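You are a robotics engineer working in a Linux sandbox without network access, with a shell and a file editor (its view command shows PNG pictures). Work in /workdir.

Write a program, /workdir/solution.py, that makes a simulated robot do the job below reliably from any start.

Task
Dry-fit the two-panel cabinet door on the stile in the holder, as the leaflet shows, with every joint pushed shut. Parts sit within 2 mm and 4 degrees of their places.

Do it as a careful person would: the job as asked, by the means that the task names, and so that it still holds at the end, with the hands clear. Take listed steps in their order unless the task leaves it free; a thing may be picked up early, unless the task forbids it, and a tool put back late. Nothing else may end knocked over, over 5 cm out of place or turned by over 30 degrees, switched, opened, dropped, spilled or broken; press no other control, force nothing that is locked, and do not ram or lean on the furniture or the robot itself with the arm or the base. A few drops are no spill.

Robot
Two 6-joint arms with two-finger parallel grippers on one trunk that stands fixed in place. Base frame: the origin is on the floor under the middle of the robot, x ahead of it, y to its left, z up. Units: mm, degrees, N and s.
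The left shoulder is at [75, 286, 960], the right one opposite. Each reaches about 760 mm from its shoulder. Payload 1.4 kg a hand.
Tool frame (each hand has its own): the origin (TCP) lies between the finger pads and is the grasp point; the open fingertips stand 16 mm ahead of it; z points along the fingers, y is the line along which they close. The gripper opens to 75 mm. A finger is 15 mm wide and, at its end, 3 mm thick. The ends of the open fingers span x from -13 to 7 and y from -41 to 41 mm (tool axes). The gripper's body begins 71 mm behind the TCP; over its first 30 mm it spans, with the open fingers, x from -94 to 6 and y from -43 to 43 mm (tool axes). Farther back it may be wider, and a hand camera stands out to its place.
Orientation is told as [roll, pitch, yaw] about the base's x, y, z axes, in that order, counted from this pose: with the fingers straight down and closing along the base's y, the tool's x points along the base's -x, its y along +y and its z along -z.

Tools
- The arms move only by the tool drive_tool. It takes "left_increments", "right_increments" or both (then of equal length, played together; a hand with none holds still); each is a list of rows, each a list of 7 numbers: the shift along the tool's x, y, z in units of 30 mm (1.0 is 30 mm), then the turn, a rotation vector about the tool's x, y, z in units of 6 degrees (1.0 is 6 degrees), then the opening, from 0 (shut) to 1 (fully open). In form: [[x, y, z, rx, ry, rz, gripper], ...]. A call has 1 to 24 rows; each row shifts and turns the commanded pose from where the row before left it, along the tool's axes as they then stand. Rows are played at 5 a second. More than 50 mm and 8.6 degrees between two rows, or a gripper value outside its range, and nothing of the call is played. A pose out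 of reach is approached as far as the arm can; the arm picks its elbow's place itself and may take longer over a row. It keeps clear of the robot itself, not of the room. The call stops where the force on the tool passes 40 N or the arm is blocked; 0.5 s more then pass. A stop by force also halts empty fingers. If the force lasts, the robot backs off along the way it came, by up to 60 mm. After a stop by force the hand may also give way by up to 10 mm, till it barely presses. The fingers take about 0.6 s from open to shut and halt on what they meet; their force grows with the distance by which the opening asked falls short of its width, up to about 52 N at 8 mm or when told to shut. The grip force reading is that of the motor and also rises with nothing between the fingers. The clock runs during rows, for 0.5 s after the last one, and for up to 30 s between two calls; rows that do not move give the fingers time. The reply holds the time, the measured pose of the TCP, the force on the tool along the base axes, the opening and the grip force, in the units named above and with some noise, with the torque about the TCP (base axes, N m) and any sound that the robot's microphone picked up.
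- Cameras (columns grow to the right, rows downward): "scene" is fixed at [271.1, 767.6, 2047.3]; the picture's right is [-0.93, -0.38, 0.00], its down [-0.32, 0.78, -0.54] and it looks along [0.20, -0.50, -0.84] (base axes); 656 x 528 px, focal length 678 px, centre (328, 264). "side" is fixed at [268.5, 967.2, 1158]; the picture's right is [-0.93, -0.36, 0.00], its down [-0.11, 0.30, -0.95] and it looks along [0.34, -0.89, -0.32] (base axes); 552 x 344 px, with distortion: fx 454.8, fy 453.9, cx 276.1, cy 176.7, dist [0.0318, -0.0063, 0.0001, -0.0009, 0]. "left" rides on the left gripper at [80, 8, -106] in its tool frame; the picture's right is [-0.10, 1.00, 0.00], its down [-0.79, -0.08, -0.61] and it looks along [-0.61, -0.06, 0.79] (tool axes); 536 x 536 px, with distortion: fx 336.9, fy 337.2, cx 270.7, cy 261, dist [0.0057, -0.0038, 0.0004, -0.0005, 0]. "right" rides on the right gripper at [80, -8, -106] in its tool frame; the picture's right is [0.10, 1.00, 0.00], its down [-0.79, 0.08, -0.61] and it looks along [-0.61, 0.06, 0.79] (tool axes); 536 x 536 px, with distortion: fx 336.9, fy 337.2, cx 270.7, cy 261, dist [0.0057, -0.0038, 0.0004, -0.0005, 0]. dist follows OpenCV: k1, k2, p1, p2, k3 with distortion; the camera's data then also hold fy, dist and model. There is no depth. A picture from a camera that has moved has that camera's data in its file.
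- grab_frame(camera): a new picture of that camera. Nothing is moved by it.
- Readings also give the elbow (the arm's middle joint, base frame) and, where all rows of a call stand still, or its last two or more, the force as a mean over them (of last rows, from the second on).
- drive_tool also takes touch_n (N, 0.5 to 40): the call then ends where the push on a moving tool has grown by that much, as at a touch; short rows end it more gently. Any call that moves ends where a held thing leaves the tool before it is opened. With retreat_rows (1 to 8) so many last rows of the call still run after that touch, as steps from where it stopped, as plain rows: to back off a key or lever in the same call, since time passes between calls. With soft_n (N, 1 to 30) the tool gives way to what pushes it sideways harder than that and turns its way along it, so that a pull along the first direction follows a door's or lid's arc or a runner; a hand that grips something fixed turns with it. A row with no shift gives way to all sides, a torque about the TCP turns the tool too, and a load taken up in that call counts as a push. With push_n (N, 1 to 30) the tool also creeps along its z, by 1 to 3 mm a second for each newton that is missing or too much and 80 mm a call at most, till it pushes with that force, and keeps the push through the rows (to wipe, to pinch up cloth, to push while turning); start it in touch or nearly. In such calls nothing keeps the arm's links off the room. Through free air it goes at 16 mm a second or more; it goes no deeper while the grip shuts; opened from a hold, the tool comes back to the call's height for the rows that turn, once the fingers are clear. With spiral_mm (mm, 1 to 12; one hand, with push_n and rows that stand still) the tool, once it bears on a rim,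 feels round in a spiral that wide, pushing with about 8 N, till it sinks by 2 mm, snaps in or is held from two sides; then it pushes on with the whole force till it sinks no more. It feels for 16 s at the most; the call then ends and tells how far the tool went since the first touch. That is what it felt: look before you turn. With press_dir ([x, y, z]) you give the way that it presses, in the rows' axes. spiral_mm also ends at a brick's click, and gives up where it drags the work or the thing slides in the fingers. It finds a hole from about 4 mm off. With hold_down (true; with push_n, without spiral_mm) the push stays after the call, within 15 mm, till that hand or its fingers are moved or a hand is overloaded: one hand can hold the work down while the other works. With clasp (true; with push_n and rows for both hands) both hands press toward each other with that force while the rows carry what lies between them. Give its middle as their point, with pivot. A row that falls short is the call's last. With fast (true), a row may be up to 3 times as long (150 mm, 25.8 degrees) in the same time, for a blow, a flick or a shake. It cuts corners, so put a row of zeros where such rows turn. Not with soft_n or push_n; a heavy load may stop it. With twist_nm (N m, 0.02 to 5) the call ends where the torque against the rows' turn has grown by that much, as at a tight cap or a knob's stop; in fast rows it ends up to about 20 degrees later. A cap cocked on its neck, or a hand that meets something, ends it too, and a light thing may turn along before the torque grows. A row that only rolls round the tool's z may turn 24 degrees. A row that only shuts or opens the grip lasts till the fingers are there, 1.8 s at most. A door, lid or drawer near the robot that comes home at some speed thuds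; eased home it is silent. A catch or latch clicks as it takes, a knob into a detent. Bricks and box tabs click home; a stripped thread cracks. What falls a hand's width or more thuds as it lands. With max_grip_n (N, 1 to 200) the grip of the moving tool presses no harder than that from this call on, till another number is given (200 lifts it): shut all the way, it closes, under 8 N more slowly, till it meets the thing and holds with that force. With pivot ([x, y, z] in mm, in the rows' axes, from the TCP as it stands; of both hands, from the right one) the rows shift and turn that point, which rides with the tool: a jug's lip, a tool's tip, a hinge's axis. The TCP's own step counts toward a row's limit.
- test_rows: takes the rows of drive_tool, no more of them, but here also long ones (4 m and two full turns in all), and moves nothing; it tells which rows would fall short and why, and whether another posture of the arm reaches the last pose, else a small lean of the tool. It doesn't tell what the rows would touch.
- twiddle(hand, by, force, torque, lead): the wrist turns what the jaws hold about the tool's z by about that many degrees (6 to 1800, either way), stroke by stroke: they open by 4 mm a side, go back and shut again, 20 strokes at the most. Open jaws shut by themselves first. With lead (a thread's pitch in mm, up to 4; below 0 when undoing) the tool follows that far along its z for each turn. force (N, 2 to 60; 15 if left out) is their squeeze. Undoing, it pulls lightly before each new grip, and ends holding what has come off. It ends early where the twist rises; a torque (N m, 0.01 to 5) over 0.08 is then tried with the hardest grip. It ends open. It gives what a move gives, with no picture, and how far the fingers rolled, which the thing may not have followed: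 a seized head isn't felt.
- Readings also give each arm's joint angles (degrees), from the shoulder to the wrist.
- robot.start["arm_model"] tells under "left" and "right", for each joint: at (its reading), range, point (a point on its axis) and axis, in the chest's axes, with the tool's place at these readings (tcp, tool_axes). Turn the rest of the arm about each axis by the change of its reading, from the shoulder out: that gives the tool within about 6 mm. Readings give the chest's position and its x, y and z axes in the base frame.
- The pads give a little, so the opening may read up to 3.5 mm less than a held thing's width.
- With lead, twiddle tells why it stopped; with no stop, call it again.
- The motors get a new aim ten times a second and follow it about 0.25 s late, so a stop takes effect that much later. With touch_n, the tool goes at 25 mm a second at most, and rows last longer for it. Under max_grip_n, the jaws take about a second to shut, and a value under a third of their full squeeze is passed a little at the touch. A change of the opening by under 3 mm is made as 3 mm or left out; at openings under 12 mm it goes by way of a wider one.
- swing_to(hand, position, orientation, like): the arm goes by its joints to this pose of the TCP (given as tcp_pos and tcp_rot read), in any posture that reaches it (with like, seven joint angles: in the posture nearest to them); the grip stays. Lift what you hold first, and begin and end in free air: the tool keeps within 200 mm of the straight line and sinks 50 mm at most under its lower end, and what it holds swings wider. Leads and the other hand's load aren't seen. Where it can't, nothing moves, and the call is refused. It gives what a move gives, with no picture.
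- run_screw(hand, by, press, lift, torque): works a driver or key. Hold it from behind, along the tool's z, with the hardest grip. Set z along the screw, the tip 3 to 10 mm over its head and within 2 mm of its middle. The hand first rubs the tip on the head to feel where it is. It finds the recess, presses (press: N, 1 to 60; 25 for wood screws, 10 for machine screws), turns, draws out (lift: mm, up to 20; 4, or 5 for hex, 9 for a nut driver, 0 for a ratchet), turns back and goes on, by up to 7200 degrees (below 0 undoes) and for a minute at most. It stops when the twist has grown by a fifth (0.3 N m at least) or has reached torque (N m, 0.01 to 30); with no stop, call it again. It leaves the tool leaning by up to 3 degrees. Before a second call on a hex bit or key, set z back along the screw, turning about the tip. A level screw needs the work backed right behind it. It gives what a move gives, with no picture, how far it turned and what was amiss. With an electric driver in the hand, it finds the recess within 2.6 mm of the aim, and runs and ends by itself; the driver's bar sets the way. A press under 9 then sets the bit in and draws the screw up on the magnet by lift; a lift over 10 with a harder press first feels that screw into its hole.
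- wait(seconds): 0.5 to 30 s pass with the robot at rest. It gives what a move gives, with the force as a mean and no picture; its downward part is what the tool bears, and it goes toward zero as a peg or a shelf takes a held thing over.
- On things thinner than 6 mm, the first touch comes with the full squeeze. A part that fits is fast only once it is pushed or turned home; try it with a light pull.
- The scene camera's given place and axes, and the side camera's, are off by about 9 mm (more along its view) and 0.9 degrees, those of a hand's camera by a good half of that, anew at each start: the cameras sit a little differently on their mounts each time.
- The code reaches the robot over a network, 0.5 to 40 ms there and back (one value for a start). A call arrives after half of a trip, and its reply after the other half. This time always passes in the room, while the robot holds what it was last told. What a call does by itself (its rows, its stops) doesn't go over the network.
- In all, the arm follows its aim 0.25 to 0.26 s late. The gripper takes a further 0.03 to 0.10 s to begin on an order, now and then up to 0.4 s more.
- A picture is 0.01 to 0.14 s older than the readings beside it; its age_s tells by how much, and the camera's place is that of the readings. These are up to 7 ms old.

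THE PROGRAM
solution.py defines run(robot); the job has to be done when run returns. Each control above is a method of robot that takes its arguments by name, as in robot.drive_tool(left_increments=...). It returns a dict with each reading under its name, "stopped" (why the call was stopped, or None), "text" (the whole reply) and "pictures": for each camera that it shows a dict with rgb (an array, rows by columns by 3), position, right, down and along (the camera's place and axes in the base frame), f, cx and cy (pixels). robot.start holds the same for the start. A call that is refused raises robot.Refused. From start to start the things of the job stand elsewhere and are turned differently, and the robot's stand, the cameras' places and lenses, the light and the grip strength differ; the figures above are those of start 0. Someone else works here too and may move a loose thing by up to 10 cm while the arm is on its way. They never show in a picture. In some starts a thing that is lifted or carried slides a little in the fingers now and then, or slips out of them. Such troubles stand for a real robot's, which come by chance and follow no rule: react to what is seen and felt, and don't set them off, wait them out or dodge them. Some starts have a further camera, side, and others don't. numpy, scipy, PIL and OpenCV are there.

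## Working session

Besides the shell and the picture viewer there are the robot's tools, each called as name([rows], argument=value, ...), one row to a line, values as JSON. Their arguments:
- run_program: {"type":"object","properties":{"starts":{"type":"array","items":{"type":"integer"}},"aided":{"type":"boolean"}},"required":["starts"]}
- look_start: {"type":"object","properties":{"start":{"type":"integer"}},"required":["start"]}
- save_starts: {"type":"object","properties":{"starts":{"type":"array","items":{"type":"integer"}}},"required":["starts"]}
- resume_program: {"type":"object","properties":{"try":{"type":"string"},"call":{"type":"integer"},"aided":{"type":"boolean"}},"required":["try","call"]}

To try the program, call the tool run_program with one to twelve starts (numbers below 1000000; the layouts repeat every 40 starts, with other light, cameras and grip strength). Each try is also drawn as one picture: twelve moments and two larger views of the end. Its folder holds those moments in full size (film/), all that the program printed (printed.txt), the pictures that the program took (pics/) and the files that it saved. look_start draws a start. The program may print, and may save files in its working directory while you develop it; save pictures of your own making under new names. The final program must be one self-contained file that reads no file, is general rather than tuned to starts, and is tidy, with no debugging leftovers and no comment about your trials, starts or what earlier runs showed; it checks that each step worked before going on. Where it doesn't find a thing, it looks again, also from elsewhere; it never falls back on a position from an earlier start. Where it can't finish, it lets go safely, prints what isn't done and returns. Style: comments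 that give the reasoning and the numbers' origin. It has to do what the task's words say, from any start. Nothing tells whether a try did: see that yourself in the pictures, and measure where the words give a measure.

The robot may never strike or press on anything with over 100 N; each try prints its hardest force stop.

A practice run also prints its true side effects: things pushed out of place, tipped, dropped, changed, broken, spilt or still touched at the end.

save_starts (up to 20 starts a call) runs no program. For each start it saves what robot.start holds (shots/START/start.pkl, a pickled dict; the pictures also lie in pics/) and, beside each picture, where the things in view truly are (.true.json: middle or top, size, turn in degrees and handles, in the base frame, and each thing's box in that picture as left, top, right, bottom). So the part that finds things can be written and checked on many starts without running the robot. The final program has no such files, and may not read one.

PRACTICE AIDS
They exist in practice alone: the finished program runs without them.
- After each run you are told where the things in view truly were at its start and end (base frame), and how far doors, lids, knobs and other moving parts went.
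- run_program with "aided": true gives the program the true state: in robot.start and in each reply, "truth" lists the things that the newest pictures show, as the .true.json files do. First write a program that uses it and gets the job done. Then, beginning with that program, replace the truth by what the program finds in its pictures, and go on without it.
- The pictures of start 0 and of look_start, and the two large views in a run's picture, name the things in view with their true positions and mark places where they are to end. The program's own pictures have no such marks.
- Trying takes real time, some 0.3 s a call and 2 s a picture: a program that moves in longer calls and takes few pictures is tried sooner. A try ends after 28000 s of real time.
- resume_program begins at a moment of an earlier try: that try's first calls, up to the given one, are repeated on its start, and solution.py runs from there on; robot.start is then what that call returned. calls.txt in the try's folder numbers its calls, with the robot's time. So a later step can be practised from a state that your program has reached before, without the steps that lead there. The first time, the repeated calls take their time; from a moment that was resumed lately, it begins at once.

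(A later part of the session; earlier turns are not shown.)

run_program(starts=[12,20,3,9], aided=true)

```text
start 12: the program ran to its end; ended at 1354 s after 824 calls; force stops 0; side effects: none; picture: runs/027_start12/film.png
truly, at the start (base frame, mm): door stile middle [347.0, -42.0, 750.0], turned -94.0 degrees; narrow rail middle [410.0, 225.0, 750.0], turned -85.0 degrees; wide rail middle [423.0, 324.0, 750.0], turned -89.0 degrees; narrow rail middle [378.0, 446.0, 750.0], turned -97.0 degrees; beech tenon middle [375.0, -297.0, 765.0], turned -96.0 degrees; beech tenon middle [369.0, -363.0, 765.0], turned -96.0 degrees; beech tenon middle [425.0, -302.0, 765.0], turned -96.0 degrees; beech tenon middle [418.0, -368.0, 765.0], turned -96.0 degrees; beech tenon middle [475.0, -307.0, 765.0], turned -96.0 degrees; beech tenon middle [468.0, -373.0, 765.0], turned -96.0 degrees; door panel middle [579.0, -355.0, 818.0], turned -126.0 degrees; door panel middle [625.0, -388.0, 818.0], turned -126.0 degrees; door stile middle [596.0, -23.0, 774.0], turned 150.0 degrees; tenon block middle [422.0, -335.0, 749.0], turned -96.0 degrees
truly, at the end (base frame, mm): door stile middle [347.0, -42.0, 750.0], turned -94.0 degrees; narrow rail middle [547.0, -168.0, 862.0], turned 89.0 degrees; wide rail middle [539.0, -11.0, 863.0], turned -90.0 degrees; narrow rail middle [539.0, 148.0, 863.0], turned -90.0 degrees; beech tenon middle [425.0, -302.0, 765.0], turned -96.0 degrees; beech tenon middle [475.0, -307.0, 765.0], turned -96.0 degrees; beech tenon middle [468.0, -373.0, 765.0], turned -96.0 degrees; door panel middle [540.0, 72.0, 861.0], turned 90.0 degrees; door panel middle [625.0, -388.0, 818.0], turned -126.0 degrees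; door stile middle [547.0, -10.0, 774.0], turned 90.0 degrees
not done: left panel, right panel, upper left tenon, upper middle tenon, upper right tenon, upper stile
calls 824 1311s

start 20: the program ran to its end; ended at 1214 s after 812 calls; force stops 0; side effects: none; picture: runs/027_start20/film.png
truly, at the start (base frame, mm): door stile middle [412.0, -78.0, 750.0], turned -86.0 degrees; narrow rail middle [401.0, 155.0, 750.0], turned -84.0 degrees; wide rail middle [450.0, 266.0, 750.0], turned -80.0 degrees; narrow rail middle [434.0, 405.0, 750.0], turned -86.0 degrees; beech tenon middle [355.0, -345.0, 765.0], turned -72.0 degrees; beech tenon middle [376.0, -408.0, 765.0], turned -72.0 degrees; beech tenon middle [403.0, -330.0, 765.0], turned -72.0 degrees; beech tenon middle [423.0, -392.0, 765.0], turned -72.0 degrees; beech tenon middle [450.0, -314.0, 765.0], turned -72.0 degrees; beech tenon middle [471.0, -376.0, 765.0], turned -72.0 degrees; door panel middle [664.0, -301.0, 818.0], turned -125.0 degrees; door panel middle [710.0, -333.0, 818.0], turned -125.0 degrees; door stile middle [547.0, -60.0, 774.0], turned -90.0 degrees; tenon block middle [413.0, -361.0, 749.0], turned -72.0 degrees; panel stand middle [689.0, -319.0, 753.0], turned -125.0 degrees
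truly, at the end (base frame, mm): door stile middle [412.0, -78.0, 750.0], turned -86.0 degrees; narrow rail middle [542.0, 99.0, 863.0], turned -90.0 degrees; wide rail middle [541.0, -63.0, 864.0], turned -89.0 degrees; narrow rail middle [547.0, -218.0, 862.0], turned 90.0 degrees; beech tenon middle [423.0, -392.0, 765.0], turned -71.0 degrees; beech tenon middle [450.0, -314.0, 765.0], turned -71.0 degrees; beech tenon middle [471.0, -376.0, 765.0], turned -71.0 degrees; door panel middle [541.0, 20.0, 865.0], turned 90.0 degrees; door panel middle [710.0, -333.0, 818.0], turned -125.0 degrees; door stile middle [547.0, -60.0, 774.0], turned -90.0 degrees
not done: left panel, right panel, upper left tenon, upper middle tenon, upper right tenon, upper stile
calls 812 1230s

start 3: the program ran to its end; ended at 631 s after 333 calls; force stops 0; side effects: none; picture: runs/027_start3/film.png
truly, at the start (base frame, mm): door stile middle [334.0, -107.0, 750.0], turned -86.0 degrees; narrow rail middle [412.0, 181.0, 750.0], turned -81.0 degrees; wide rail middle [356.0, 275.0, 750.0], turned -99.0 degrees; narrow rail middle [369.0, 363.0, 750.0], turned -99.0 degrees; beech tenon middle [314.0, -397.0, 765.0], turned -77.0 degrees; beech tenon middle [328.0, -461.0, 765.0], turned -77.0 degrees; beech tenon middle [363.0, -386.0, 765.0], turned -77.0 degrees; beech tenon middle [377.0, -450.0, 765.0], turned -77.0 degrees; beech tenon middle [412.0, -375.0, 765.0], turned -77.0 degrees; beech tenon middle [426.0, -439.0, 765.0], turned -77.0 degrees; door panel middle [592.0, -376.0, 818.0], turned -127.0 degrees; door panel middle [637.0, -410.0, 818.0], turned -127.0 degrees; door stile middle [569.0, 3.0, 762.0], turned 86.0 degrees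; tenon block middle [370.0, -418.0, 749.0], turned -77.0 degrees; panel stand middle [617.0, -395.0, 753.0], turned -127.0 degrees
truly, at the end (base frame, mm): door stile middle [334.0, -107.0, 750.0], turned -86.0 degrees; narrow rail middle [412.0, 181.0, 750.0], turned -81.0 degrees; wide rail middle [356.0, 275.0, 750.0], turned -99.0 degrees; narrow rail middle [369.0, 363.0, 750.0], turned -99.0 degrees; beech tenon middle [497.0, 96.0, 797.0], turned 90.0 degrees; beech tenon middle [497.0, -61.0, 797.0], turned -90.0 degrees; beech tenon middle [497.0, -218.0, 797.0], turned -90.0 degrees; beech tenon middle [377.0, -450.0, 765.0], turned -77.0 degrees; beech tenon middle [411.0, -375.0, 765.0], turned -77.0 degrees; beech tenon middle [426.0, -439.0, 765.0], turned -77.0 degrees; door panel middle [592.0, -376.0, 818.0], turned -127.0 degrees; door panel middle [637.0, -410.0, 818.0], turned -127.0 degrees; door stile middle [497.0, -61.0, 774.0], turned 90.0 degrees; tenon block middle [370.0, -418.0, 749.0], turned -77.0 degrees
not done: left rail, middle rail, right rail, left panel, right panel, upper left tenon, upper middle tenon, upper right tenon, upper stile
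calls 333 478s

start 9: the program ran to its end; ended at 1070 s after 597 calls; force stops 0; side effects: none; picture: runs/027_start9/film.png
truly, at the start (base frame, mm): door stile middle [371.0, 41.0, 750.0], turned -78.0 degrees; narrow rail middle [395.0, 280.0, 750.0], turned -97.0 degrees; wide rail middle [409.0, 369.0, 750.0], turned -101.0 degrees; narrow rail middle [516.0, 490.0, 750.0], turned -101.0 degrees; beech tenon middle [380.0, -235.0, 765.0], turned -88.0 degrees; beech tenon middle [383.0, -301.0, 765.0], turned -88.0 degrees; beech tenon middle [430.0, -233.0, 765.0], turned -88.0 degrees; beech tenon middle [433.0, -299.0, 765.0], turned -88.0 degrees; beech tenon middle [480.0, -231.0, 765.0], turned -88.0 degrees; beech tenon middle [483.0, -297.0, 765.0], turned -88.0 degrees; door panel middle [601.0, -294.0, 818.0], turned -122.0 degrees; door panel middle [648.0, -323.0, 818.0], turned -122.0 degrees; door stile middle [638.0, 96.0, 762.0], turned -78.0 degrees; tenon block middle [432.0, -266.0, 749.0], turned -88.0 degrees
truly, at the end (base frame, mm): door stile middle [371.0, 41.0, 750.0], turned -78.0 degrees; narrow rail middle [547.0, 198.0, 862.0], turned 89.0 degrees; wide rail middle [548.0, 40.0, 862.0], turned -90.0 degrees; narrow rail middle [547.0, -117.0, 862.0], turned -90.0 degrees; beech tenon middle [547.0, 198.0, 797.0], turned -91.0 degrees; beech tenon middle [547.0, 40.0, 797.0], turned -90.0 degrees; beech tenon middle [547.0, -117.0, 797.0], turned -90.0 degrees; beech tenon middle [433.0, -299.0, 765.0], turned -88.0 degrees; beech tenon middle [480.0, -231.0, 765.0], turned -88.0 degrees; beech tenon middle [483.0, -297.0, 765.0], turned -88.0 degrees; door panel middle [380.0, 391.0, 743.0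], turned 5.0 degrees; door panel middle [648.0, -323.0, 818.0], turned -122.0 degrees; door stile middle [547.0, 40.0, 774.0], turned -90.0 degrees
not done: left panel, right panel, upper left tenon, upper middle tenon, upper right tenon, upper stile
calls 597 981s
```

```bash
cd /workdir; ./ev 12 | awk '/===== left rail/{f=1} f' | head -190
```

```text
[299] ===== left rail
[304] still leaflet 0.84 6.0
[304] plan 0.8 left [0. 10.6 19.2 58.1 -58.1 75.7] 0.0 (0, 0)
[316] plan 0.3 left [0.2 10.3 20.3 58.3 -58.1 75.5] 0.0 (0, 0)
[333] down [-0.3 -0.7 15.4 -0.3 -0.7 15.5] [0.3 0.7 -0.6]
[335] plug [-0.1 -0.4 15.5 -0.1 -0.5 15.6] [0.3 0.7 -0.6]
[337] push 16 [-1.8 -2.6 0.4 -1.8 -2.5 0.4] [0.1 -1.2 0.6] give 8.3
[339] seen [-0.9 -0.9 0.3 -1. -0.6 0.4] [-0.3 0. -0.2 0.2 2. 0.]
[344] seated left rail [-0.6 -0.3 0.4 -0.6 -0.5 0.6] [-1. 0.2 -0. -0.2 -0. -0.]
[344] true 0.49997157907301926 [([547.0, 149.0, 862.0], -90.0, 180)]
[344] ===== middle rail
[349] still leaflet 0.92 6.0
[349] plan 0.7 left [0. 11. -22. 69.3 -69.3 69.3] 0.0 (0, 0)
[358] plan 0.4 left [0. 9.8 -21.4 69.2 -69.5 69.6] 0.0 (0, 0)
[375] down [-0.1 0.5 16.3 -0.1 0.1 16.1] [-0.9 0.8 0.9]
[379] plug [-0.4 -0.6 1.4 -0.4 -1.5 1.4] [0.2 -0.3 -1.6]
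[381] push 16 [-0.9 1.3 0.3 -0.9 0.4 0.6] [0.4 -0.9 -0.2] give 9.2
[383] seen [-1. -0.3 0.5 -1. -1. 0.8] [-0.2 -0. 0.1 0.1 0. 0.]
[388] seated middle rail [0.6 0.3 -0.4 0.5 -0.9 -0.5] [-0.7 -0.2 0.2 0.5 -0.1 0.]
[388] true -0.483209605014963 [([547.0, -9.0, 862.0], -92.0, 180)]
[388] ===== right rail
[393] still leaflet 0.92 5.0
[393] plan 1.8 left [0. 11. -0. 69.3 -69.3 69.3] 0.0 None
[402] plan 1.3 left [0.2 8.8 -0.1 69.4 -69.3 69.3] 0.0 None
[403] drive_tool ['heard: thud', 'stopped in row 7 (left hand): the held thing left the tool; the commanded pose is now the measured one']
[403] SETBACK the left arm was stopped: stopped in row 7 (left hand): the held thing left the tool; the commanded pose is now the measured one
[406] ===== right rail
[407] still leaflet 0.92 5.0
[410] plan 1.8 left [0. 11. 44. 69.3 -69.3 69.3] 0.0 None
[419] plan 1.5 left [0.1 11.2 43.6 69.1 -69.6 69.3] 0.0 None
[440] plan 0.3 right [0. -9.5 -51.2 -35.8 -35.1 -85.] 0.0 (0, 0)
[451] down [2. -1.2 19.3 2. -1.2 19.4] [1.3 -0.3 1.3]
[455] plug [0.1 -2.3 19.2 0.1 -2.7 18.8] [0.7 -1.9 0.7]
[470] down [1.6 -1.1 18.6 1.6 -1.1 18.7] [1.6 0.9 2.]
[474] plug [0.6 -2.2 19.1 0.6 -2.2 18.7] [-1.2 -1.1 0.4]
[488] down [1.7 -2.9 18.9 1.7 -2.8 19.] [0.7 -0.4 0.9]
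[492] plug [0.2 -2.9 19. 0.2 -3.1 18.8] [-0.4 -0.8 1.]
[509] down [1.4 0.5 18.3 1.4 0.6 18.4] [1.6 -0.4 1.4]
[513] plug [-0.3 -0.6 18.8 -0.3 -0.6 18.7] [-0.2 0.8 0.]
[529] down [-0.3 -0. 18.2 -0.3 0.2 18.3] [-1.9 -0.9 -0.1]
[533] plug [-2.3 0.8 3.9 -2.4 0.5 3.9] [1. -0.2 0.2]
[535] push 16 [-2.2 0.7 0.4 -2.2 0.2 0.3] [0.4 0.2 0.4] give 6.5
[537] seen [-2.1 0.7 0.3 -2.1 0.3 0.2] [0. -0. 0.1 0.1 0.1 0.1]
[542] seated right rail [-1.3 0.4 -0.3 -1.3 0.4 -0.4] [-1.2 -0.1 0.2 0. -0. -0.]
[542] true -0.3590066020473728 [([546.0, -168.0, 862.0], 89.0, 180)]
[542] ===== left panel
[547] still leaflet 0.92 4.0
[547] still stile 0.80 4.0
[547] plan 1.4 right [59.3 0. 66.5 -0. -120. -0.] 0.0 (8, 45)
[562] plan 1.5 right [59.3 -0.1 67.1 -0.1 -120.1 -0.5] 0.0 (8, 45)
[568] FAR 0 right [-4.7 2.5 -2.4 -0.7 -1. 0.7] [0.4 0.2 -0.2 -0.3 -1. -0.3] [-0.4 -2.3 0.5]
[569] FAR 1 right [-5.1 2.9 -0.6 -0.9 -0.8 0.2] [0.3 0.1 -0.7 1. -0.9 -0.3] [0.1 -2.2 -0.9]
[570] FAR 2 right [-4.6 3.1 -0.5 -0.4 -0.9 0.4] [0.3 -0.4 0.5 -0.5 -0.8 -0.] [-0.5 -3.1 -0.9]
[575] FAR 0 right [-5.1 2.4 0.6 -0.9 -1. 0.4] [0.1 0.1 -0.7 0.9 -1.2 -0.6] [2.4 -1.1 0.1]
[576] FAR 1 right [-5. 2.3 0.4 -0.7 -0.8 0.3] [0.2 -0. -0.5 0.8 -0.9 -0.4] [2.6 0.4 -0.7]
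[577] FAR 2 right [-4.4 1.8 -0.3 -0.4 -0.9 0.6] [0.2 -0.1 -0.1 -0.2 -0.9 -0.2] [0.5 -1.6 -1.9]
[578] FAR 3 right [-4.2 2. -0.5 -0.2 -0.9 0.5] [0.2 -0.4 0.6 -0.9 -0.7 0.2] [-0.5 -1.6 -2.5]
[582] FAR 0 right [-4.6 1.8 -0.6 -0.5 -1. 0.5] [0.2 0. -0.2 -0.1 -0.9 -0.2] [2.9 -1. -1.]
[583] FAR 1 right [-4.7 1.7 -0.3 -0.7 -0.8 0.3] [0.2 0.1 -0.7 0.6 -0.8 -0.3] [2.4 -2.1 0.1]
[584] FAR 2 right [-4.3 1.6 -0.3 -0.5 -0.8 0.4] [0.2 0.1 -0.4 0.2 -0.8 -0.3] [1.1 -2.5 -0.7]
[589] FAR 0 right [-5. 1.8 0.1 -0.7 -0.7 0.4] [0.2 0.1 -0.8 0.9 -0.8 -0.4] [2.7 -0.6 -0.2]
[590] FAR 1 right [-4.1 1.1 -0.8 -0.3 -1.1 0.9] [0.2 0.1 -0.1 -0.6 -1. -0.3] [-0.7 -1.9 -2.7]
[596] FAR 0 right [-4.7 1.4 0.4 -0.6 -0.9 0.5] [0.1 0.1 -0.6 0.5 -1. -0.5] [2.1 -2.4 -1.2]
[601] wedge [2. 16. 2.] [3. 7.9 137.6 3. 6.4 138.2] [-1.4 -2.1 1.2] 5.0
[602] wedge [3 16 0] [3. 1. 137.5 3. -1. 137.7] [5.4 -1.2 2.9] 5.2
[603] wedge [4. 8. 0.] [-0.7 -8.8 138.7 -0.7 -8. 138.1] [-3.4 -2.3 0.9] 5.0
[605] wedge [5. 0. 0.] [-5.8 11.8 137.7 -5.8 13.4 136.9] [-13.2 -1.5 -1.9] 5.8
[606] wedge [10 0 0] [-7.4 -6.5 138.8 -7.5 -4.4 136.3] [2.8 0.1 0.8] 5.8
[608] wedged [-7.8 -3.3 137.4 -7.9 1.6 137.4] [-7.7 -7.9 137.2 4.4 0. 2.3]
[612] SETBACK the right arm does not reach
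[621] ===== left panel
[621] plan 2.5 right [59.4 -0.1 65.1 -0.5 -113.6 -0.4] 0.0 None
[636] plan 1.2 left [34.2 0.1 -66.3 90.8 -0.8 -155.3] 0.0 (8, 45)
[643] FAR 0 left [-4.8 -10.3 -14.6 2.4 -0.4 -0.5] [1.9 0.2 0.5 1.1 0. -1.2] [1.5 4.4 0.7]
[644] FAR 1 left [-7.8 -7.7 -9.7 1.9 -0.5 -0.4] [1.5 -0.1 -0. 1.3 -0.2 -0.7] [4.2 6.8 1.5]
[645] FAR 2 left [-8.2 -6.3 -6.8 1.3 -0.8 -0.8] [1.2 -0.3 0.2 0.7 -0.5 -0.7] [6. 9.5 1.5]
[645] SETBACK something holds the left arm back
[654] ===== left panel
[654] plan 1.8 left [34.3 0.1 -68.2 90.7 -0.1 -155.4] 0.0 (8, 45)
[667] wedge [2. 16. 2.] [-0.5 3. 138.1 -0.5 2.8 137.4] [-0.1 0. 1.8] 5.2
[668] wedge [3 16 0] [4.1 -18.1 138.1 4.1 -18.6 140.1] [-1.8 0.4 1.9] 5.2
[669] wedge [4. 8. 0.] [4.9 -9. 138.4 4.9 -9.7 140.4] [-2.9 -0.6 0.1] 5.2
[671] wedge [5. 0. 0.] [3.6 14.8 138.7 3.6 14.6 141.] [-3.3 0.5 0.9] 5.8
[672] wedge [10 0 0] [2.5 -0.7 130.6 2.5 -0.9 132.1] [-2.4 -0.5 -2.4] 5.8
[674] wedged [0.6 17.9 131.4 0.6 16.7 132.3] [-0. 7.1 -131.3 -7.7 -0.4 0.6]
[691] wedge [2. 16. 2.] [-2.2 0.6 133.1 -2.2 1.2 131.8] [-0.4 0.5 -0.4] 5.2
[692] wedge [3 16 0] [1.1 -19. 123.7 1.1 -18.6 123.2] [0.5 0.5 -0.5] 5.2
[693] wedge [4. 8. 0.] [0.5 -12. 125.5 0.5 -11.8 124.3] [-1.2 -0.6 -1.1] 5.2
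[695] wedge [5. 0. 0.] [-3.2 9. 125.8 -3.2 10.2 123.2] [-3.7 -0.5 -1.2] 6.0
[696] wedge [10 0 0] [-1.5 -8.7 125.6 -1.5 -8.1 124.2] [0.9 -0.1 -0.7] 6.0
[698] wedged [-0.6 3.4 124.7 -0.6 2. 123.1] [-0.3 -3.4 -123.8 -3.7 0.7 0.7]
[699] wedge [93.6 0. 0.] [10.6 1.9 53.5 10.4 -0. 58.3] [-2.1 -0.8 0.2] 6.8
[701] push 4 [2.2 -5.8 34.8 2.1 -5.1 36.8] [-2.5 0.9 0.2] give 6.6
[703] look L157 ['left', 'right'] False sup 0.62/661 | panel 0.74/123 [0. 0. 0. 0. 0. 0.] | stile 0.49/398 [0. 0. 0. 0. 0. 0.] cam 0.0/0.0 0.2s
[703] look L158 ['left', 'right'] False sup 0.62/688 | panel 0.78/127 [0. 0. 0. 0. 0. 0.] | stile 0.49/422 [0. 0. 0. 0. 0. 0.] cam 0.0/0.0 0.3s
[703] look L159 ['left', 'right'] False sup 0.62/675 | panel 0.80/125 [0. 0. 0. 0. 0. 0.] | stile 0.49/411 [0. 0. 0. 0. 0. 0.] cam 0.0/0.0 0.3s
[708] followed [0.8 43.7 43.6 7.5 -1.2 -10. -7.4] [0. 0.1 0.8 0. -0.1 1.2]
[710] seated left panel [0. 0.1 1. 0. -0.1 1.3] [-0. 0.1 0.1 -0. -0. 0.]
[725] press left 0 6 give 5.5 pitch 36 sunk 20.5 [0. 0. 0. 0. 0. 0.] [-1.7 6.8 -18.4]
[728] look L165 ['left', 'right'] False sup 0.60/1385 | panel 0.45/96 [0. 0. 0. 0. 0. 0.] | stile 0.55/1170 [0. 0. 0. 0. 0. 0.] cam 0.0/0.0 0.4s
[728] seated left panel [0. 0.1 -8. 0. 0.2 -7.9] [-0.3 0.1 0.5 -0.2 -0. 0.]
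[732] seated left panel [-0. -0. -8. -0. -0. -8.3] [-0.4 0.3 0.3 -0.3 -0. -0.]
[736] look L168 ['left', 'right'] False sup 0.45/1262 | panel 0.46/56 [0. 0. 0. 0. 0. 0.] | stile 0.38/994 [0. 0. 0. 0. 0. 0.] cam 0.0/0.0 0.3s
[736] look L169 ['left', 'right'] False sup 0.45/1265 | panel 0.48/53 [0. 0. 0. 0. 0. 0.] | stile 0.38/997 [0. 0. 0. 0. 0. 0.] cam 0.0/0.0 0.4s
[736] look L170 ['left', 'right'] False sup 0.53/1180 | panel 0.67/126 [0. 0. 0. 0. 0. 0.] | stile 0.47/912 [0. 0. 0. 0. 0. 0.] cam 0.0/0.0 0.5s
[736] SETBACK the panel is not in its seat
[742] ===== left panel
[743] still stile 0.80 4.0
[747] look L171 ['right'] False sup 0.00/0 cam 0.0/0.0 0.0s
[750] look L173 ['right'] False sup 0.00/0 cam 0.0/0.0 0.1s
[755] look L175 ['right'] False sup 0.00/0 cam 0.0/0.0 0.1s
[755] SETBACK the panel is not seen clearly
[759] ===== left panel
[760] still stile 0.80 5.0
[763] look L178 ['right'] False sup 0.00/0 cam 0.0/0.0 0.1s
[765] look L180 ['right'] False sup 0.00/0 cam 0.0/0.0 0.1s
[770] look L182 ['right'] False sup 0.00/0 cam 0.0/0.0 0.1s
[770] SETBACK the panel is not seen clearly
[774] ===== left panel
[775] still stile 0.80 4.0
[779] look L185 ['right'] False sup 0.00/0 cam 0.0/0.0 0.1s
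[782] look L187 ['right'] False sup 0.00/0 cam 0.0/0.0 0.1s
[787] look L189 ['right'] False sup 0.00/0 cam 0.0/0.0 0.1s
[787] SETBACK the panel is not seen clearly
[791] ===== left panel
[792] still stile 0.79 5.0
[796] look L192 ['right'] False sup 0.00/0 cam 0.0/0.0 0.1s
[799] look L194 ['right'] False sup 0.00/0 cam 0.0/0.0 0.0s
[804] look L196 ['right'] False sup 0.00/0 cam 0.0/0.0 0.1s
[804] SETBACK the panel is not seen clearly
[808] ===== left panel
[809] still stile 0.80 5.0
[813] look L199 ['right'] False sup 0.00/0 cam 0.0/0.0 0.0s
[815] look L201 ['right'] False sup 0.00/0 cam 0.0/0.0 0.1s
[820] look L203 ['right'] False sup 0.00/0 cam 0.0/0.0 0.1s
[820] SETBACK the panel is not seen clearly
[824] PRINT not done: left panel, right panel, upper left tenon, upper middle tenon, upper right tenon, upper stile
```

View /workdir/runs/027_start12/film.png

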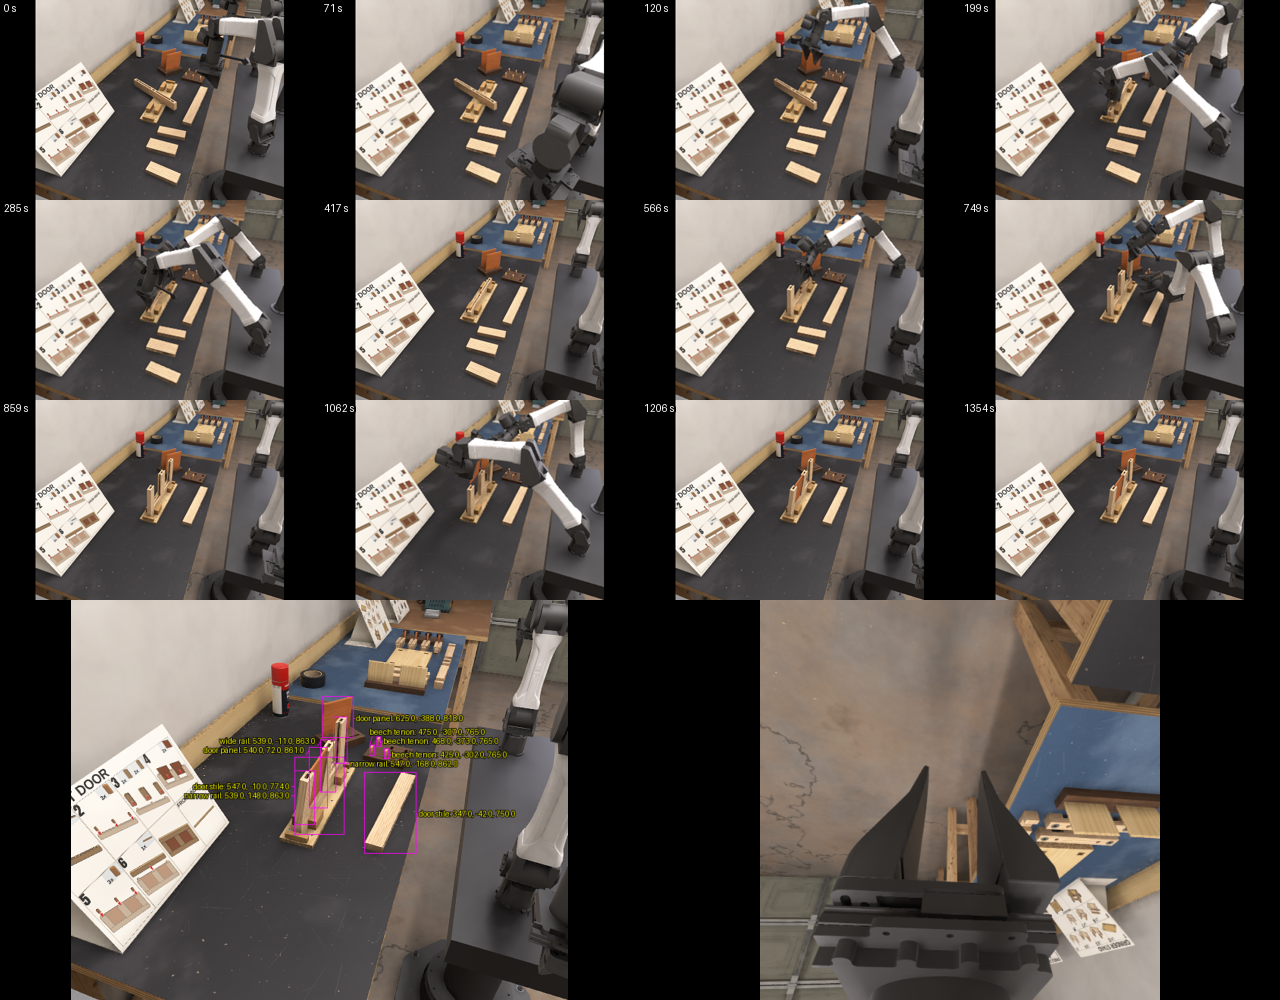

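```bash
cd /workdir; ./ev 20 | awk '/===== left rail/{f=1} f' | grep -v FAR | head -120
```

```text
[219] ===== left rail
[224] plan 0.5 left [0. 10.6 -2.8 58.1 -58.1 75.7] 0.0 (0, 0)
[235] plan 0.3 left [0.1 11. -2.4 58.4 -58.1 75.6] 0.0 (0, 0)
[254] down [-0.1 0.9 17.3 -0.1 1. 17.4] [-0.8 -0.4 -0.7]
[258] plug [-1.7 -0.4 0.7 -1.7 -0.5 0.7] [-1.5 0.1 -3.7]
[263] seated left rail [-0.2 -0.3 0.1 -0.2 -0.5 0.2] [-0.3 0.3 0.3 -0.2 0. -0.]
[263] true 0.14940086269336916 [([547.0, 99.0, 862.0], -90.0, 180)]
[263] ===== middle rail
[268] plan 0.5 left [0. 11. -22. 69.3 -69.3 69.3] 0.0 (0, 0)
[277] plan 0.4 left [0.1 11.1 -21.9 69.4 -69.2 69.4] 0.0 (0, 0)
[287] down [0. 1.1 18.5 0. 1.3 18.5] [-1.4 0.2 1.9]
[291] plug [-1.3 -0.8 1.5 -1.3 -1.2 0.8] [-1.7 0.6 -0.8]
[293] push 16 [-1. -0.2 0.2 -1. -0.2 0.3] [0.1 -0.3 0.1] give 8.8
[295] seen [-1.1 -0.9 -0.2 -1.1 -0.8 0.] [-0.2 0. 0.2 0.2 0. 0.]
[300] seated middle rail [-0.2 -0.3 -0.5 -0.2 -0.7 -0.2] [0.2 -0. 0.2 0.1 -0. 0.]
[300] true -0.3449641451092589 [([546.0, -60.0, 862.0], -90.0, 180)]
[300] ===== right rail
[305] plan 1.3 left [0. 11. 44. 69.3 -69.3 69.3] 0.0 None
[313] drive_tool ['stopped in row 7 (left hand): the held thing left the tool; the commanded pose is now the measured one']
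[313] SETBACK the left arm was stopped: stopped in row 7 (left hand): the held thing left the tool; the commanded pose is now the measured one
[316] ===== right rail
[320] look L092 ['left'] False sup 0.00/0 cam 0.0/0.0 0.1s
[320] plan 1.4 left [0. 11. 44. 69.3 -69.3 69.3] 0.0 None
[329] plan 1.3 left [0.1 9.9 44.9 69.4 -69.4 69.2] 0.0 None
[346] plan 0.2 right [0. -5.8 -52.4 -23.8 -23.6 -87.7] 0.0 (0, 0)
[371] down [-0.8 -1.8 18.7 -0.8 -2. 18.8] [-0.5 0. -0.1]
[375] plug [-1.2 -0.3 2.5 -1.2 -0.5 2.5] [1.4 -1.5 2.]
[377] push 16 [-2.9 -1. 0.5 -2.9 -1.3 0.4] [-1.3 -0.5 0.3] give 4.5
[379] seen [-1.4 -0.2 -0.4 -1.4 -0.4 -0.4] [0.1 0. -0.2 -0. -0.2 -0.1]
[384] seated right rail [-1. -0. -0.6 -1. -0.1 -0.6] [-0.5 0.2 0.3 -0.3 -0. 0.]
[384] true -0.5959324416019172 [([547.0, -218.0, 862.0], 89.0, 180)]
[384] ===== left panel
[389] plan 1.4 right [59.3 0. 66.5 -0. -120. -0.] 0.0 (0, 45)
[404] plan 0.9 right [58.3 0.1 68.4 -0.1 -120.6 0.2] 0.0 (0, 45)
[443] wedge [2. 16. 2.] [3.3 5.9 136.8 3.3 5.2 137.6] [-0.5 -0.8 -0.7] 5.1
[444] wedge [3 16 0] [2.3 -9.9 128.8 2.3 -12. 128.8] [4.8 -0.9 0.6] 5.1
[445] wedge [4. 0. 0.] [-2.7 -11.9 129.8 -2.8 -8.7 130.9] [11.7 -0.6 3.3] 5.4
[446] wedge [10 0 0] [-4.1 -8.5 130.5 -4.2 -5.3 130.6] [0.4 -1.1 0.8] 5.4
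[448] wedged [-7. -11.2 131. -7.2 -5. 128.7] [-5.8 -6. 129.9 -0.8 1.1 2.9]
[485] wedge [2. 16. 2.] [0. 3.7 137.1 0. 3.6 137.5] [2.2 -0.1 1.4] 5.1
[486] wedge [3 16 0] [-0.7 -13. 130.1 -0.7 -13.6 129.8] [4.9 0. 0.3] 5.1
[487] wedge [4. 0. 0.] [-6. -16.1 132. -6. -12.6 132.2] [-3.6 0.5 -1.5] 5.4
[488] wedge [10 0 0] [-7.1 -12.5 132.9 -7.2 -8.8 132.] [-1.4 -0.2 -0.1] 5.4
[490] wedged [-7.6 -14.1 131.7 -7.8 -8.4 131.4] [-7.6 -7.7 131.6 -1.6 0.2 2.7]
[527] wedge [2. 16. 2.] [-0.4 4.3 137.6 -0.4 4.4 137.8] [0.2 -0.1 0.3] 5.1
[528] wedge [3 16 0] [-1.2 -8. 136.7 -1.2 -8.1 135.6] [5.2 -0.5 2.] 5.4
[529] wedge [4. 0. 0.] [-6.6 -17.4 138. -6.7 -14.2 135.7] [-2.3 -1.7 0.1] 5.1
[530] wedge [10 0 0] [-7.8 -10. 138.1 -7.9 -6.1 134.9] [-11.5 -0.5 -3.5] 5.4
[532] wedged [-5.2 -12.3 132.4 -5.4 -6.3 133.] [-5.7 -6. 132.8 -1.5 -0.3 2.8]
[569] wedge [2. 16. 2.] [1. 3.1 139.3 1. 2.8 139.3] [0.6 -0.7 0.5] 5.1
[570] wedge [3 16 0] [-0.4 -8.1 137.1 -0.4 -8.9 135.8] [1.1 -0.7 1.3] 5.1
[571] wedge [4. 0. 0.] [-6.1 -18.5 138.2 -6.1 -15.4 136.2] [-3.4 -1. -1.5] 5.1
[572] wedge [10 0 0] [-7.9 -10.6 138.7 -8. -6.8 135.3] [1.9 -0.9 -0.5] 5.1
[574] look L135 ['left', 'right'] False sup 0.51/568 | panel 0.52/230 [0. 0. 0. 0. 0. 0.] | stile 0.40/246 [0. 0. 0. 0. 0. 0.] cam 0.0/0.0 0.2s
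[574] wedged [-7.4 -14.2 135.3 -7.6 -7.9 132.] [-5.6 -8.6 133.7 -0.9 1.6 3.]
[611] wedge [2. 16. 2.] [2.8 4.6 140. 2.8 4.6 139.7] [-6.3 1.3 -1.6] 5.1
[612] wedge [3 16 0] [0.5 -9.3 137.8 0.5 -7.8 136.5] [3. 0.7 0.] 5.1
[613] wedge [4. 0. 0.] [-5.1 -15.7 138.9 -5.3 -10. 135.8] [2.5 -1.6 0.1] 5.1
[614] wedge [10 0 0] [-5.8 -6.7 139.6 -6. -1.2 135.6] [-0.2 -1.3 -0.3] 5.1
[616] wedged [0.3 -9.5 133.1 0.1 -3.2 135.4] [-1.1 -8.9 134.2 1.7 -1.1 3.]
[619] SETBACK the right arm does not reach
[628] ===== left panel
[628] plan 1.9 right [57.1 -0.1 70. -0.3 -107.8 -0.2] 0.0 None
[644] plan 1.0 left [57.4 0.3 -67.5 84.1 0.5 -158.7] 0.0 (8, 45)
[650] look L147 ['left', 'right'] False sup 0.71/669 | panel 0.48/136 [0. 0. 0. 0. 0. 0.] | stile 0.72/387 [0. 0. 0. 0. 0. 0.] cam 0.0/0.0 0.3s
[650] look L148 ['left', 'right'] False sup 0.71/681 | panel 0.50/148 [0. 0. 0. 0. 0. 0.] | stile 0.72/387 [0. 0. 0. 0. 0. 0.] cam 0.0/0.0 0.4s
[653] SETBACK something holds the left arm back
[662] ===== left panel
[662] plan 1.6 left [36.9 0.3 -71.5 75.1 1.3 -163.5] 0.0 (8, 20)
[673] wedge [2. 16. 2.] [-1.9 0.4 134.7 -1.9 1. 133.3] [0.3 -0.3 -0.4] 5.1
[674] wedge [3 16 0] [-0.4 -20.8 123.6 -0.4 -21.3 122.2] [2.3 -0.2 0.5] 5.1
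[675] wedge [4. 8. 0.] [-0.7 -14.9 126.6 -0.7 -15.2 124.9] [-6.3 -0.5 -1.7] 5.1
[677] wedge [5. 0. 0.] [-2.8 9.3 126. -2.8 9.6 123.4] [-12.5 0.9 -4.6] 6.0
[678] wedge [10 0 0] [-0.2 -8.2 126.5 -0.2 -8.4 126.1] [2.2 -0.1 -0.2] 6.0
[680] look L152 ['left', 'right'] False sup 0.64/817 | panel 0.47/228 [0. 0. 0. 0. 0. 0.] | stile 0.68/450 [0. 0. 0. 0. 0. 0.] cam 0.0/0.0 0.2s
[680] wedged [-2.4 5.1 126.5 -2.4 4.5 124.9] [1.4 -4.8 -125.6 -4.8 0.7 0.3]
[693] wedge [2. 16. 2.] [-2.9 0.4 133.9 -2.9 0.7 132.4] [0.6 0.1 0.1] 5.1
[694] wedge [3 16 0] [0.2 -21.3 123.2 0.2 -21.7 122.1] [2. -0.1 -0.3] 5.1
[695] wedge [4. 8. 0.] [0. -14.9 123. -0. -15.1 121.2] [2.4 -1.3 0.] 5.1
[697] wedge [5. 0. 0.] [-2.7 8.5 125.6 -2.7 9.2 123.3] [-3.6 -0.3 -1.3] 6.0
[698] wedge [10 0 0] [-0. -6.9 126. -0. -7. 125.5] [3. 0.5 1.5] 6.0
[700] wedged [2.1 3.3 125.5 2.1 2. 125.5] [-2. -3.3 -125.3 -3.7 -0. 0.6]
[701] wedge [118.6 0. 0.] [5. 1.3 24.9 4.9 0. 28.] [-1.5 -0.1 0.4] 6.3
[703] push 4 [0.8 -6.4 16.4 0.8 -5.8 18.1] [-1.5 0.4 -0.8] give 6.6
[705] look L158 ['left', 'right'] False sup 0.46/662 | panel 0.66/94 [0. 0. 0. 0. 0. 0.] | stile 0.25/406 [0. 0. 0. 0. 0. 0.] cam 0.0/0.0 0.2s
[705] look L159 ['left', 'right'] False sup 0.55/584 | panel 0.63/94 [0. 0. 0. 0. 0. 0.] | stile 0.35/325 [0. 0. 0. 0. 0. 0.] cam 0.0/0.0 0.3s
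[705] look L160 ['left', 'right'] False sup 0.56/586 | panel 0.64/97 [0. 0. 0. 0. 0. 0.] | stile 0.36/325 [0. 0. 0. 0. 0. 0.] cam 0.0/0.0 0.3s
[710] followed [6.9 20.6 32.5 27.5] [-0.3 0.1 6.2 -0.3 -0.1 3.5]
[712] seated left panel [-0.4 -0. 6.3 -0.5 0.1 1.8] [0.4 0.1 -0. 0. 0. 0.]
[724] look L164 ['left', 'right'] False sup 0.58/885 | panel 0.50/102 [0. 0. 0. 0. 0. 0.] | stile 0.58/834 [0. 0. 0. 0. 0. 0.] cam 0.0/0.0 0.2s
[731] press left 0 6 give 6.2 pitch 36 sunk 0.3 [-0. -0. 5.3 -0. -0. 4.8] [0.7 -2.3 2.3]
[735] look L167 ['left', 'right'] False sup 0.56/853 | panel 0.39/99 [0. 0. 0. 0. 0. 0.] | stile 0.55/813 [0. 0. 0. 0. 0. 0.] cam 0.0/0.0 0.2s
[735] press left 0 10 give 6.2 pitch 36 sunk 4.1 [-0. 0. 5.4 -0. 0.1 4.8] [4.6 -1.4 -1.7]
[738] look L169 ['left', 'right'] False sup 0.56/820 | panel 0.47/103 [0. 0. 0. 0. 0. 0.] | stile 0.55/781 [0. 0. 0. 0. 0. 0.] cam 0.0/0.0 0.2s
[738] seated left panel [-0.6 0.1 9. -0.9 -0.2 1.3] [-0.1 0.1 0.1 -0.2 -0. 0.]
[755] look L173 ['left', 'right'] False sup 0.44/905 | panel 0.38/68 [0. 0. 0. 0. 0. 0.] | stile 0.42/833 [0. 0. 0. 0. 0. 0.] cam 0.0/0.0 0.2s
[755] look L174 ['left', 'right'] False sup 0.45/921 | panel 0.53/69 [0. 0. 0. 0. 0. 0.] | stile 0.43/849 [0. 0. 0. 0. 0. 0.] cam 0.0/0.0 0.3s
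[755] look L175 ['left', 'right'] False sup 0.43/931 | panel 0.34/69 [0. 0. 0. 0. 0. 0.] | stile 0.41/859 [0. 0. 0. 0. 0. 0.] cam 0.0/0.0 0.3s
[755] SETBACK the panel is not where it should be
[762] ===== left panel
[764] look L176 ['left', 'right'] False sup 0.00/0 | panel 0.00/0 [0. 0. 0. 0. 0. 0.] | stile 0.00/0 [0. 0. 0. 0. 0. 0.] cam 0.0/0.0 0.1s
[764] look L177 ['left', 'right'] False sup 0.00/0 | panel 0.00/0 [0. 0. 0. 0. 0. 0.] | stile 0.00/0 [0. 0. 0. 0. 0. 0.] cam 0.0/0.0 0.1s
[764] look L178 ['left', 'right'] False sup 0.00/0 | panel 0.00/0 [0. 0. 0. 0. 0. 0.] | stile 0.00/0 [0. 0. 0. 0. 0. 0.] cam 0.0/0.0 0.1s
[768] look L179 ['left', 'right'] False sup 0.64/717 | panel 0.42/19 [0. 0. 0. 0. 0. 0.] | stile 0.57/516 [0. 0. 0. 0. 0. 0.] cam 0.0/0.0 0.2s
[768] seated left panel [-0.2 0.2 9.7 -0.5 0.4 1.4] [-0.8 0. 0. -0.1 0.1 -0.]
[774] look L181 ['left', 'right'] False sup 0.46/819 | panel 0.29/95 [0. 0. 0. 0. 0. 0.] | stile 0.45/761 [0. 0. 0. 0. 0. 0.] cam 0.0/0.0 0.3s
[778] look L183 ['left', 'right'] False sup 0.47/800 | panel 0.41/100 [0. 0. 0. 0. 0. 0.] | stile 0.46/755 [0. 0. 0. 0. 0. 0.] cam 0.0/0.0 0.3s
[778] look L184 ['left', 'right'] False sup 0.50/807 | panel 0.66/109 [0. 0. 0. 0. 0. 0.] | stile 0.49/762 [0. 0. 0. 0. 0. 0.] cam 0.0/0.0 0.3s
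[778] look L185 ['left', 'right'] False sup 0.50/795 | panel 0.64/111 [0. 0. 0. 0. 0. 0.] | stile 0.49/750 [0. 0. 0. 0. 0. 0.] cam 0.0/0.0 0.3s
[778] SETBACK the panel is not where it should be
[784] ===== left panel
[786] look L186 ['left', 'right'] False sup 0.00/0 | panel 0.00/0 [0. 0. 0. 0. 0. 0.] | stile 0.00/0 [0. 0. 0. 0. 0. 0.] cam 0.0/0.0 0.1s
[786] look L187 ['left', 'right'] False sup 0.00/0 | panel 0.00/0 [0. 0. 0. 0. 0. 0.] | stile 0.00/0 [0. 0. 0. 0. 0. 0.] cam 0.0/0.0 0.1s
[786] look L188 ['left', 'right'] False sup 0.00/0 | panel 0.00/0 [0. 0. 0. 0. 0. 0.] | stile 0.00/0 [0. 0. 0. 0. 0. 0.] cam 0.0/0.0 0.1s
[790] look L189 ['left', 'right'] False sup 0.45/696 | panel 0.09/24 [0. 0. 0. 0. 0. 0.] | stile 0.35/551 [0. 0. 0. 0. 0. 0.] cam 0.0/0.0 0.2s
[790] look L190 ['left', 'right'] False sup 0.44/751 | panel 0.27/76 [0. 0. 0. 0. 0. 0.] | stile 0.35/606 [0. 0. 0. 0. 0. 0.] cam 0.0/0.0 0.3s
[790] look L191 ['left', 'right'] False sup 0.50/807 | panel 0.68/87 [0. 0. 0. 0. 0. 0.] | stile 0.40/627 [0. 0. 0. 0. 0. 0.] cam 0.0/0.0 0.3s
[794] look L192 ['left', 'right'] False sup 0.44/1265 | panel 0.16/69 [0. 0. 0. 0. 0. 0.] | stile 0.35/1019 [0. 0. 0. 0. 0. 0.] cam 0.0/0.0 0.3s
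[794] look L193 ['left', 'right'] False sup 0.46/1241 | panel 0.31/100 [0. 0. 0. 0. 0. 0.] | stile 0.37/994 [0. 0. 0. 0. 0. 0.] cam 0.0/0.0 0.4s
[794] look L194 ['left', 'right'] False sup 0.50/1294 | panel 0.67/117 [0. 0. 0. 0. 0. 0.] | stile 0.41/1014 [0. 0. 0. 0. 0. 0.] cam 0.0/0.0 0.4s
```

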